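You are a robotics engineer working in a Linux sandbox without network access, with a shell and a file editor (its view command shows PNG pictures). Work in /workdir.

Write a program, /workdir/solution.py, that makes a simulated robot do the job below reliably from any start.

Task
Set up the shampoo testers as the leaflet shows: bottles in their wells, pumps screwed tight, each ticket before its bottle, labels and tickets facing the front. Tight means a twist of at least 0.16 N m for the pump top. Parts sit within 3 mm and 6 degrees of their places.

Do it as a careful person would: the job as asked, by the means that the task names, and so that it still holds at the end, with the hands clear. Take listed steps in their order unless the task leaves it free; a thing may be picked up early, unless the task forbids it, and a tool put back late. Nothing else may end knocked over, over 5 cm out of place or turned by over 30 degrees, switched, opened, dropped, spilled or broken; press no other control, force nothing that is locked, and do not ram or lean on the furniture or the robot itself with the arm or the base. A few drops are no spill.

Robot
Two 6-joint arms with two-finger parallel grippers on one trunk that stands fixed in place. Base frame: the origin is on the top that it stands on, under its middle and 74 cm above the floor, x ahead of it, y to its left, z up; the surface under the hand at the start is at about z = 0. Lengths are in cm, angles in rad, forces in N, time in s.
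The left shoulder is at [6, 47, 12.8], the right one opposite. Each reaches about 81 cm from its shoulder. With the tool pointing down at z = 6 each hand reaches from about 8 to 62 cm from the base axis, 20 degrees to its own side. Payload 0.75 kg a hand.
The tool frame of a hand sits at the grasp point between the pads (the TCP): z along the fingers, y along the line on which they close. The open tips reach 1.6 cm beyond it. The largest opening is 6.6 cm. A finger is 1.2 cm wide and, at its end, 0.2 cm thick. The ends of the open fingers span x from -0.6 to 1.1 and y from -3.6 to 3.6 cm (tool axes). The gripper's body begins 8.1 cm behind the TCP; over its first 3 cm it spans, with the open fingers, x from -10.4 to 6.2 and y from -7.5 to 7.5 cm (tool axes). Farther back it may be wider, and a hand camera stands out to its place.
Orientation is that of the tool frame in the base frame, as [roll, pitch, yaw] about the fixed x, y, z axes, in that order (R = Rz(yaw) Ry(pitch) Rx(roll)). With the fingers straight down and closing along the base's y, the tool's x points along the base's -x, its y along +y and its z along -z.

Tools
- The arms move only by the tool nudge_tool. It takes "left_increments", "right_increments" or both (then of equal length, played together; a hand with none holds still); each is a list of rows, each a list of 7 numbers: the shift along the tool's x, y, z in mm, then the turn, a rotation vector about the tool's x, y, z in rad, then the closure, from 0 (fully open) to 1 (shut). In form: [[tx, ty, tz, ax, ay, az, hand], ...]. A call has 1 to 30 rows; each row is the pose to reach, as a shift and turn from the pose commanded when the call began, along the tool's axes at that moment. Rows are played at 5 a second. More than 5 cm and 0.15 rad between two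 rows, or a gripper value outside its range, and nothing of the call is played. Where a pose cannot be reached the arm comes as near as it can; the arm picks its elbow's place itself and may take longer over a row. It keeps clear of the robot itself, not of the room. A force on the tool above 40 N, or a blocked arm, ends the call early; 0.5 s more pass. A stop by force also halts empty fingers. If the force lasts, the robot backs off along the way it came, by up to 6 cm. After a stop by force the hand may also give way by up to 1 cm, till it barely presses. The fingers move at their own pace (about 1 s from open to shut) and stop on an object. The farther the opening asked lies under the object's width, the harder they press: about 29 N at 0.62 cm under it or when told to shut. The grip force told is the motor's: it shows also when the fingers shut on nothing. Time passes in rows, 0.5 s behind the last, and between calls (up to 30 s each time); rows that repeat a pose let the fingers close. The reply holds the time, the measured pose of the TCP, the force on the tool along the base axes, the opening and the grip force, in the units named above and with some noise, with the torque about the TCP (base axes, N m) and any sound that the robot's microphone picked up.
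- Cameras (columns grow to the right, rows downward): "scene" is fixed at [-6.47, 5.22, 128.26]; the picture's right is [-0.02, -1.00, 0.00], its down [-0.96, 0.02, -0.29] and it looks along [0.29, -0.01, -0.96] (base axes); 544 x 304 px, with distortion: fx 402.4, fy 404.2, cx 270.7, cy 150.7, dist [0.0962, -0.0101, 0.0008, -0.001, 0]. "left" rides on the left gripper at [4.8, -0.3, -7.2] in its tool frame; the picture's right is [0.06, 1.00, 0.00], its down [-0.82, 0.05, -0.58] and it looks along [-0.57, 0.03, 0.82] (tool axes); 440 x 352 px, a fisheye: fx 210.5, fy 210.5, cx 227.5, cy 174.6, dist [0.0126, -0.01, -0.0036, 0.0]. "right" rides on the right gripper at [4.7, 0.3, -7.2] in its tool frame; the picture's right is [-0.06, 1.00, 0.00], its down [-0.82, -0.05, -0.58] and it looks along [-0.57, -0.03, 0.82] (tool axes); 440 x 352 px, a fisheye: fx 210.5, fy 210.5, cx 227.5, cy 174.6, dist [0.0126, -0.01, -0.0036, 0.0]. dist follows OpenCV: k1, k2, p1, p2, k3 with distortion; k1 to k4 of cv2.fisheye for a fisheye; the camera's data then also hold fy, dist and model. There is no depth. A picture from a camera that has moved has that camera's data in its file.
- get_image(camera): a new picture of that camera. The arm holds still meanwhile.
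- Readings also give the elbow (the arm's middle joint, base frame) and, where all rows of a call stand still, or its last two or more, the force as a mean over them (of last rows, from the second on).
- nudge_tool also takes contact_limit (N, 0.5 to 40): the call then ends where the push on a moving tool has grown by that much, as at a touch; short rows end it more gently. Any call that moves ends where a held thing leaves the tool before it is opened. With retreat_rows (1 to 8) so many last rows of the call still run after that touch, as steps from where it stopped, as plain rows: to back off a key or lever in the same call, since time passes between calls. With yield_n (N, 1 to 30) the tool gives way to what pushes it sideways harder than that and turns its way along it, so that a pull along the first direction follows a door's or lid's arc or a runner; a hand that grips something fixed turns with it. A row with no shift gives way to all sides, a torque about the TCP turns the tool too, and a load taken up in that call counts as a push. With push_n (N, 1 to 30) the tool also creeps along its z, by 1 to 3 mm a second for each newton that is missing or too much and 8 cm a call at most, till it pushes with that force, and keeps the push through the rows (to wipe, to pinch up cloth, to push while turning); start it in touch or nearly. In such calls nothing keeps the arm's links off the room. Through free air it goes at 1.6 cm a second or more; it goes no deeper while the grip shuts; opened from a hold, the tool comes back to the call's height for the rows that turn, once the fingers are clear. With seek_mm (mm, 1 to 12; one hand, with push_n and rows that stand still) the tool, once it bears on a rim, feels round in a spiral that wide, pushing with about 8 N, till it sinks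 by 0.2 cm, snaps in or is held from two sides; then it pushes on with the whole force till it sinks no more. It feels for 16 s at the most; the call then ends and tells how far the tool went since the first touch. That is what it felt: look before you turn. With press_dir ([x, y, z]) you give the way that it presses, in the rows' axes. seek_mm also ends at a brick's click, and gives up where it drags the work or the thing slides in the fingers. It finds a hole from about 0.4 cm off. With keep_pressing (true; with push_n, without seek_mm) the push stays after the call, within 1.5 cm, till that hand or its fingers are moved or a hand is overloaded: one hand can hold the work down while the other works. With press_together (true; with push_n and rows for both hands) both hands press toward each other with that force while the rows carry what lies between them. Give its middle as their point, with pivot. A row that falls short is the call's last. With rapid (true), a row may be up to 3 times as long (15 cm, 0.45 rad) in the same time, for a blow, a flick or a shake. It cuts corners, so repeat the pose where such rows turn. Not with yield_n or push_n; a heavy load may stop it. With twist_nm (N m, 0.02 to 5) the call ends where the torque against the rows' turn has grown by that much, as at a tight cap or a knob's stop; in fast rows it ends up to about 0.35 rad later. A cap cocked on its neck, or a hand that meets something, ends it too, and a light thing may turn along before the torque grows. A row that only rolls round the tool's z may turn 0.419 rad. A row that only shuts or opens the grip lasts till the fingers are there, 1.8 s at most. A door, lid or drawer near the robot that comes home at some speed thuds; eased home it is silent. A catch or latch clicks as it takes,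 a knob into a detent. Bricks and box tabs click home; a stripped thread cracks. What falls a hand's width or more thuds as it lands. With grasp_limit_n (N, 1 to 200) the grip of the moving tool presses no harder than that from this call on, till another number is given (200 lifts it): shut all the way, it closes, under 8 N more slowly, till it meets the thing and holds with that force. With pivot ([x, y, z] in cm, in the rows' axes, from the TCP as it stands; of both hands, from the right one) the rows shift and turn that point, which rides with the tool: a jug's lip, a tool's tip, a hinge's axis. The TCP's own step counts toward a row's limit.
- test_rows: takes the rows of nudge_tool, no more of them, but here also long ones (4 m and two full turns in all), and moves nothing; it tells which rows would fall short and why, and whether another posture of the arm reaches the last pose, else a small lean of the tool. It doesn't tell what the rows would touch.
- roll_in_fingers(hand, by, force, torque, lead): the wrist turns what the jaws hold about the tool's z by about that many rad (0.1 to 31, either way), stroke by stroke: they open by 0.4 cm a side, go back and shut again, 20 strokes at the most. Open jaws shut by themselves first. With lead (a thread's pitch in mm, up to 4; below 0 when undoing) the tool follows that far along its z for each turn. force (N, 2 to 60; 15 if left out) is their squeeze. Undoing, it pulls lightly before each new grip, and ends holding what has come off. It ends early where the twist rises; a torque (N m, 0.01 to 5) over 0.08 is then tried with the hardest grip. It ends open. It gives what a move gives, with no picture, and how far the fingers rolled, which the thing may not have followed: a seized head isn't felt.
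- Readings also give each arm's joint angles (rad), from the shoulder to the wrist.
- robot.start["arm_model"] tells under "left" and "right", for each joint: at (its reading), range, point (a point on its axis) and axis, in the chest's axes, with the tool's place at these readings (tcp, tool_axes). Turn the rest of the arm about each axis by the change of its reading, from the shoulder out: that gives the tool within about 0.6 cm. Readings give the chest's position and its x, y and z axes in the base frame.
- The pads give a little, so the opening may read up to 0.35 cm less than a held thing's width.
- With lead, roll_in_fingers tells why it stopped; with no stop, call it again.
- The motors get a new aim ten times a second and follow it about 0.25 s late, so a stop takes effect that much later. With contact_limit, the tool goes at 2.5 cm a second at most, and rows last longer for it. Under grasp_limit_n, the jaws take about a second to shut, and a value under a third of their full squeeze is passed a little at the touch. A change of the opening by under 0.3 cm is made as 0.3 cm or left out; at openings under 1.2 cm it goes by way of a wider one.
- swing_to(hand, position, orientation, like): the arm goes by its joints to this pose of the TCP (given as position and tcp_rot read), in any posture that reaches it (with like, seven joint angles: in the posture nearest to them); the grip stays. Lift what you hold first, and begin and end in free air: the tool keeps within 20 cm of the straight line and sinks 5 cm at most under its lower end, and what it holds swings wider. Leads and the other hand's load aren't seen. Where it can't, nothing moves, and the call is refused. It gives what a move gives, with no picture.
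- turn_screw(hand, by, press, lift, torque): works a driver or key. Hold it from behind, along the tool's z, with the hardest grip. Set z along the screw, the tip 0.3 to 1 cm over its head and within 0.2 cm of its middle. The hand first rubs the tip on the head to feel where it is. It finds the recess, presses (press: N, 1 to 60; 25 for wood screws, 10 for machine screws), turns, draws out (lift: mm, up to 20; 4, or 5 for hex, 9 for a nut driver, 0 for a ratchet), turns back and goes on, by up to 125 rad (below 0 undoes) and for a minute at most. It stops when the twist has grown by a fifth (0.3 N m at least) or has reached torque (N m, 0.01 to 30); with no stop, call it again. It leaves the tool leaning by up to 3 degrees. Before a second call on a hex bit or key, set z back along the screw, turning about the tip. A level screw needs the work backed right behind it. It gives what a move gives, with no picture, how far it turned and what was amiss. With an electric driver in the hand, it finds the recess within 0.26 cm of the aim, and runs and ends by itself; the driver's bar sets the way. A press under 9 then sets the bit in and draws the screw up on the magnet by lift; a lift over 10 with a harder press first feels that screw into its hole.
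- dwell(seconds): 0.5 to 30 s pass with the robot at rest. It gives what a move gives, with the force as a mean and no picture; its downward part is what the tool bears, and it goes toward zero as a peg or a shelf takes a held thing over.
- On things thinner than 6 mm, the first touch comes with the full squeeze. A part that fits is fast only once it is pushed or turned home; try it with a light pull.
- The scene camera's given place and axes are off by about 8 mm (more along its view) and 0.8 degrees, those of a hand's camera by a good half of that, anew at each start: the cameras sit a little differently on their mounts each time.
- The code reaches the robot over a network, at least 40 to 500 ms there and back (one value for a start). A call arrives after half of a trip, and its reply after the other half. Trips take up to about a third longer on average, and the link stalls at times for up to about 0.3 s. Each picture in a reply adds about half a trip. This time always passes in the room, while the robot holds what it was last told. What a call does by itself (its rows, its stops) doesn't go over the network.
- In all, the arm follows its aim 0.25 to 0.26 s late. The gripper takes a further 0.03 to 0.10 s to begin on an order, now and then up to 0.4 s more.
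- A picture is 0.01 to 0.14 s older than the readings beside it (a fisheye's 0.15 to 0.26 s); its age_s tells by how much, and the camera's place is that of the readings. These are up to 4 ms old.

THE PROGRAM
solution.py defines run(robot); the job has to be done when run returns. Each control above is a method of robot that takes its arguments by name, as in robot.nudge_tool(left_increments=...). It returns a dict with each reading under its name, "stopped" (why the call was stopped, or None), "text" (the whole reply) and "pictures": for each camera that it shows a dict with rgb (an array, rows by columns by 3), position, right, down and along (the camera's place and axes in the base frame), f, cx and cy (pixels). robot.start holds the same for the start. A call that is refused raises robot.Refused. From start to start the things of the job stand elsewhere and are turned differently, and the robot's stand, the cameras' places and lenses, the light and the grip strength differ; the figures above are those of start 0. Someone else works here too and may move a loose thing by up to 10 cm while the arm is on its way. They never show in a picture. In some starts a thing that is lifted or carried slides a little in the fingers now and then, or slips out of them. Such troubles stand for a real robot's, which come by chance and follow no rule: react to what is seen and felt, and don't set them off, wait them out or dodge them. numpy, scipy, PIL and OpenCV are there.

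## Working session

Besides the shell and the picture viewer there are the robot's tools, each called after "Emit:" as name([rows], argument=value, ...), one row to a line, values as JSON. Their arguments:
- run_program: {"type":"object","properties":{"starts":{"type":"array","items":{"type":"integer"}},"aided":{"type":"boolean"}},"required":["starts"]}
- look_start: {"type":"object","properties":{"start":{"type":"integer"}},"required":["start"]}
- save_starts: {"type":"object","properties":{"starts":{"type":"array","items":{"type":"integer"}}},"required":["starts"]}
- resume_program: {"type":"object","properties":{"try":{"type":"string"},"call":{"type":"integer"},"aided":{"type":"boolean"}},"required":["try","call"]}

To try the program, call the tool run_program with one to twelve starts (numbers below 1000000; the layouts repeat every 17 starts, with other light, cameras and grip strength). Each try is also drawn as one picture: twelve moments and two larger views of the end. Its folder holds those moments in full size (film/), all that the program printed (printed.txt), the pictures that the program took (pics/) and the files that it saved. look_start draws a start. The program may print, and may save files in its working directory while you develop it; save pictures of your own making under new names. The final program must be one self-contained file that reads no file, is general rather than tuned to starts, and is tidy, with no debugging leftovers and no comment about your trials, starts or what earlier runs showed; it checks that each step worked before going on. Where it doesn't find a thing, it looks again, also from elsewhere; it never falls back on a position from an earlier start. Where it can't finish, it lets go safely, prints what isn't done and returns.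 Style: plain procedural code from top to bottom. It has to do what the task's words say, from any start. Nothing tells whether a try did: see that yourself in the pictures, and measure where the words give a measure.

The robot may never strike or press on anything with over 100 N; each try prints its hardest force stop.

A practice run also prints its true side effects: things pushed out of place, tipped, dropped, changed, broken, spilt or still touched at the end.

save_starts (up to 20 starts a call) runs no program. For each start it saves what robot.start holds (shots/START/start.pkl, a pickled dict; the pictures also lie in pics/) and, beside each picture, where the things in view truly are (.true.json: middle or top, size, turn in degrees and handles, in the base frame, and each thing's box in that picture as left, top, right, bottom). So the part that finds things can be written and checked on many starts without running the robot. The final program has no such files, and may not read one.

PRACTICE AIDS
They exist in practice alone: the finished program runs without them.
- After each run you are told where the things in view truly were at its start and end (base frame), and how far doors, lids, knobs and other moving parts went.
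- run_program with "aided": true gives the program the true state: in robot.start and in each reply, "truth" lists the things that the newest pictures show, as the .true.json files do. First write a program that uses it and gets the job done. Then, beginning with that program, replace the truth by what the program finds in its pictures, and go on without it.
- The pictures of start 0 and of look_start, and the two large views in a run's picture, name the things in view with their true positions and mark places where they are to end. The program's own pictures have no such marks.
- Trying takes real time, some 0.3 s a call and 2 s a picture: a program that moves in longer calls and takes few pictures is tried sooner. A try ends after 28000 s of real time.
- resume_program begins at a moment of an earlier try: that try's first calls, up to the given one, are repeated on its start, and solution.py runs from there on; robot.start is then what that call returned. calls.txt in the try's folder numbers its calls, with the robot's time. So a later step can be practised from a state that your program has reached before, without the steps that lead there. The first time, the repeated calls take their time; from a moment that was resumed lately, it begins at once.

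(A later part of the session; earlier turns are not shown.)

View /workdir/tmp/a.png

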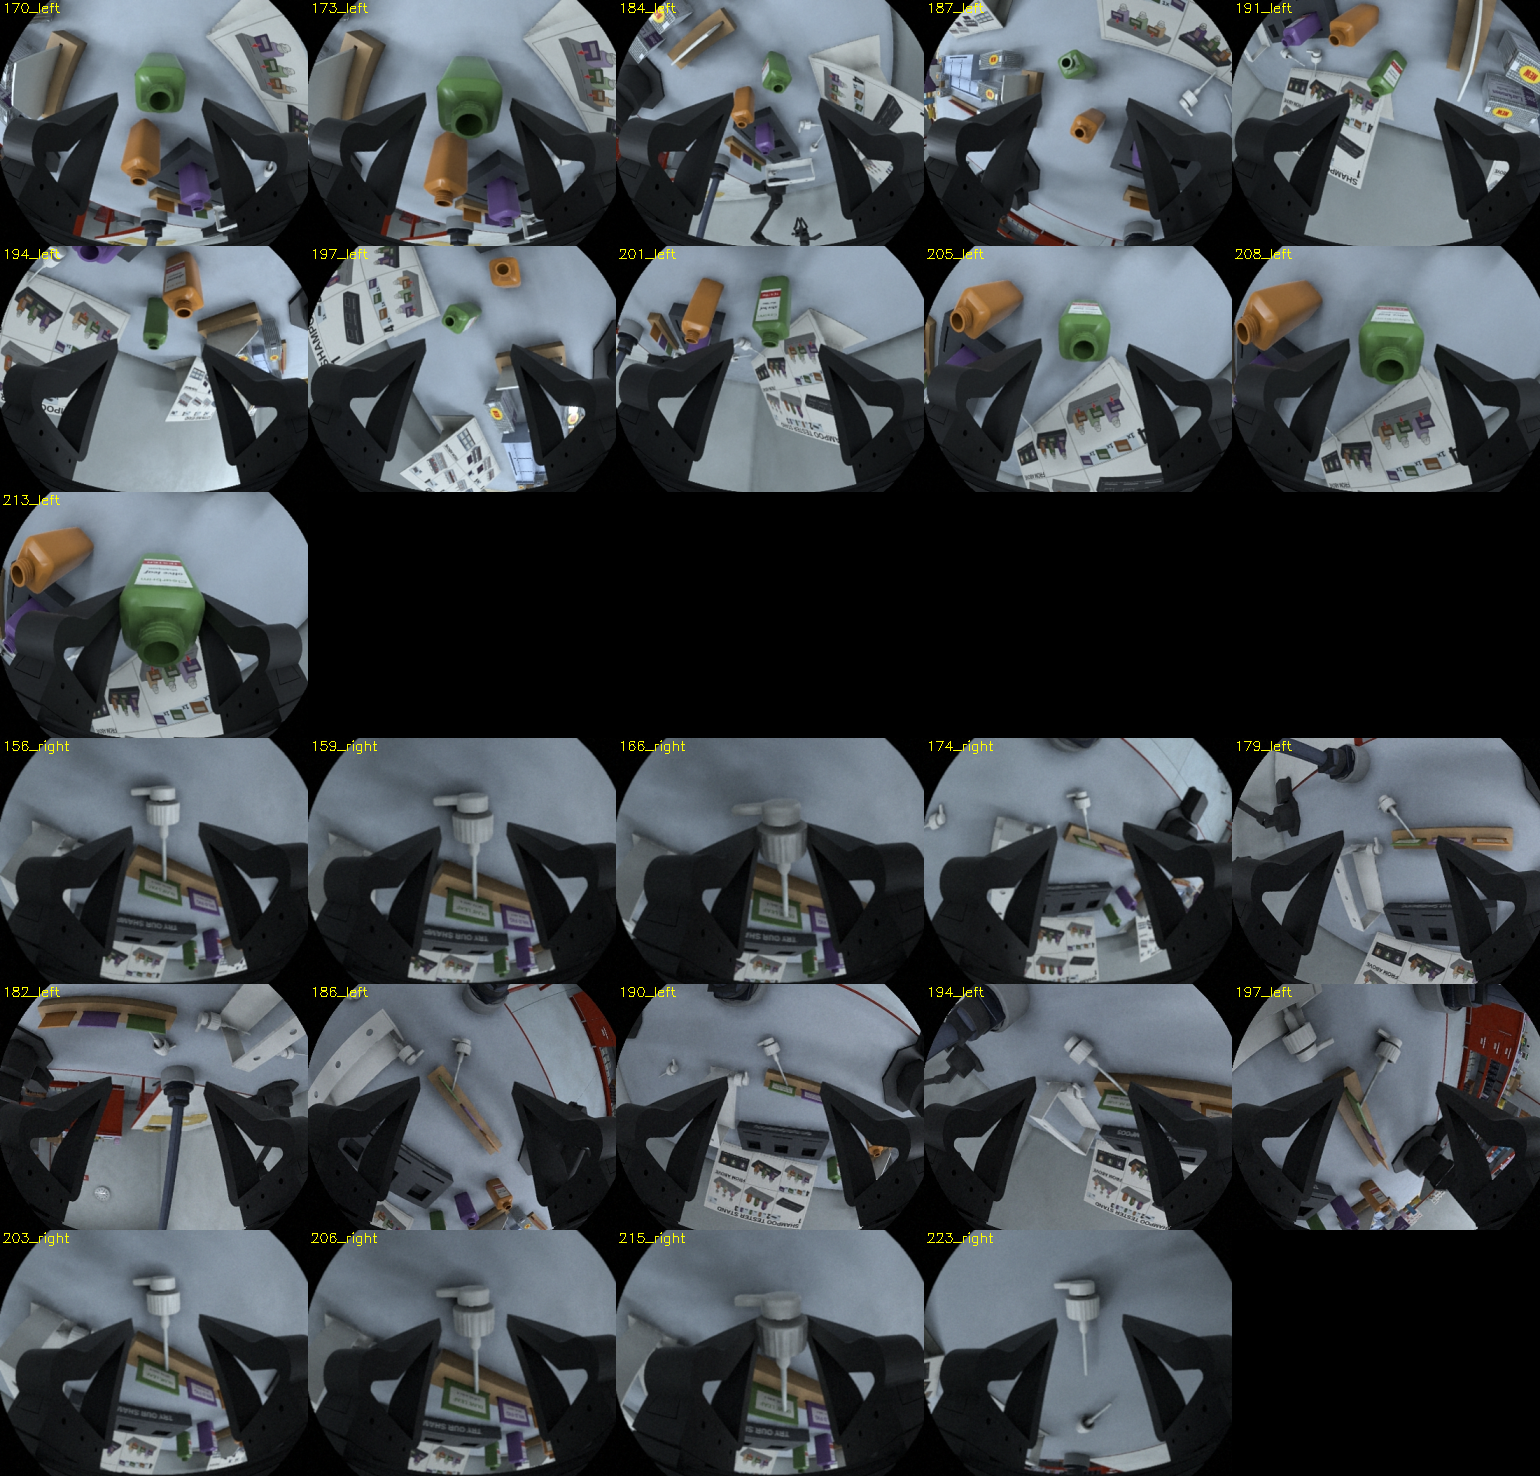

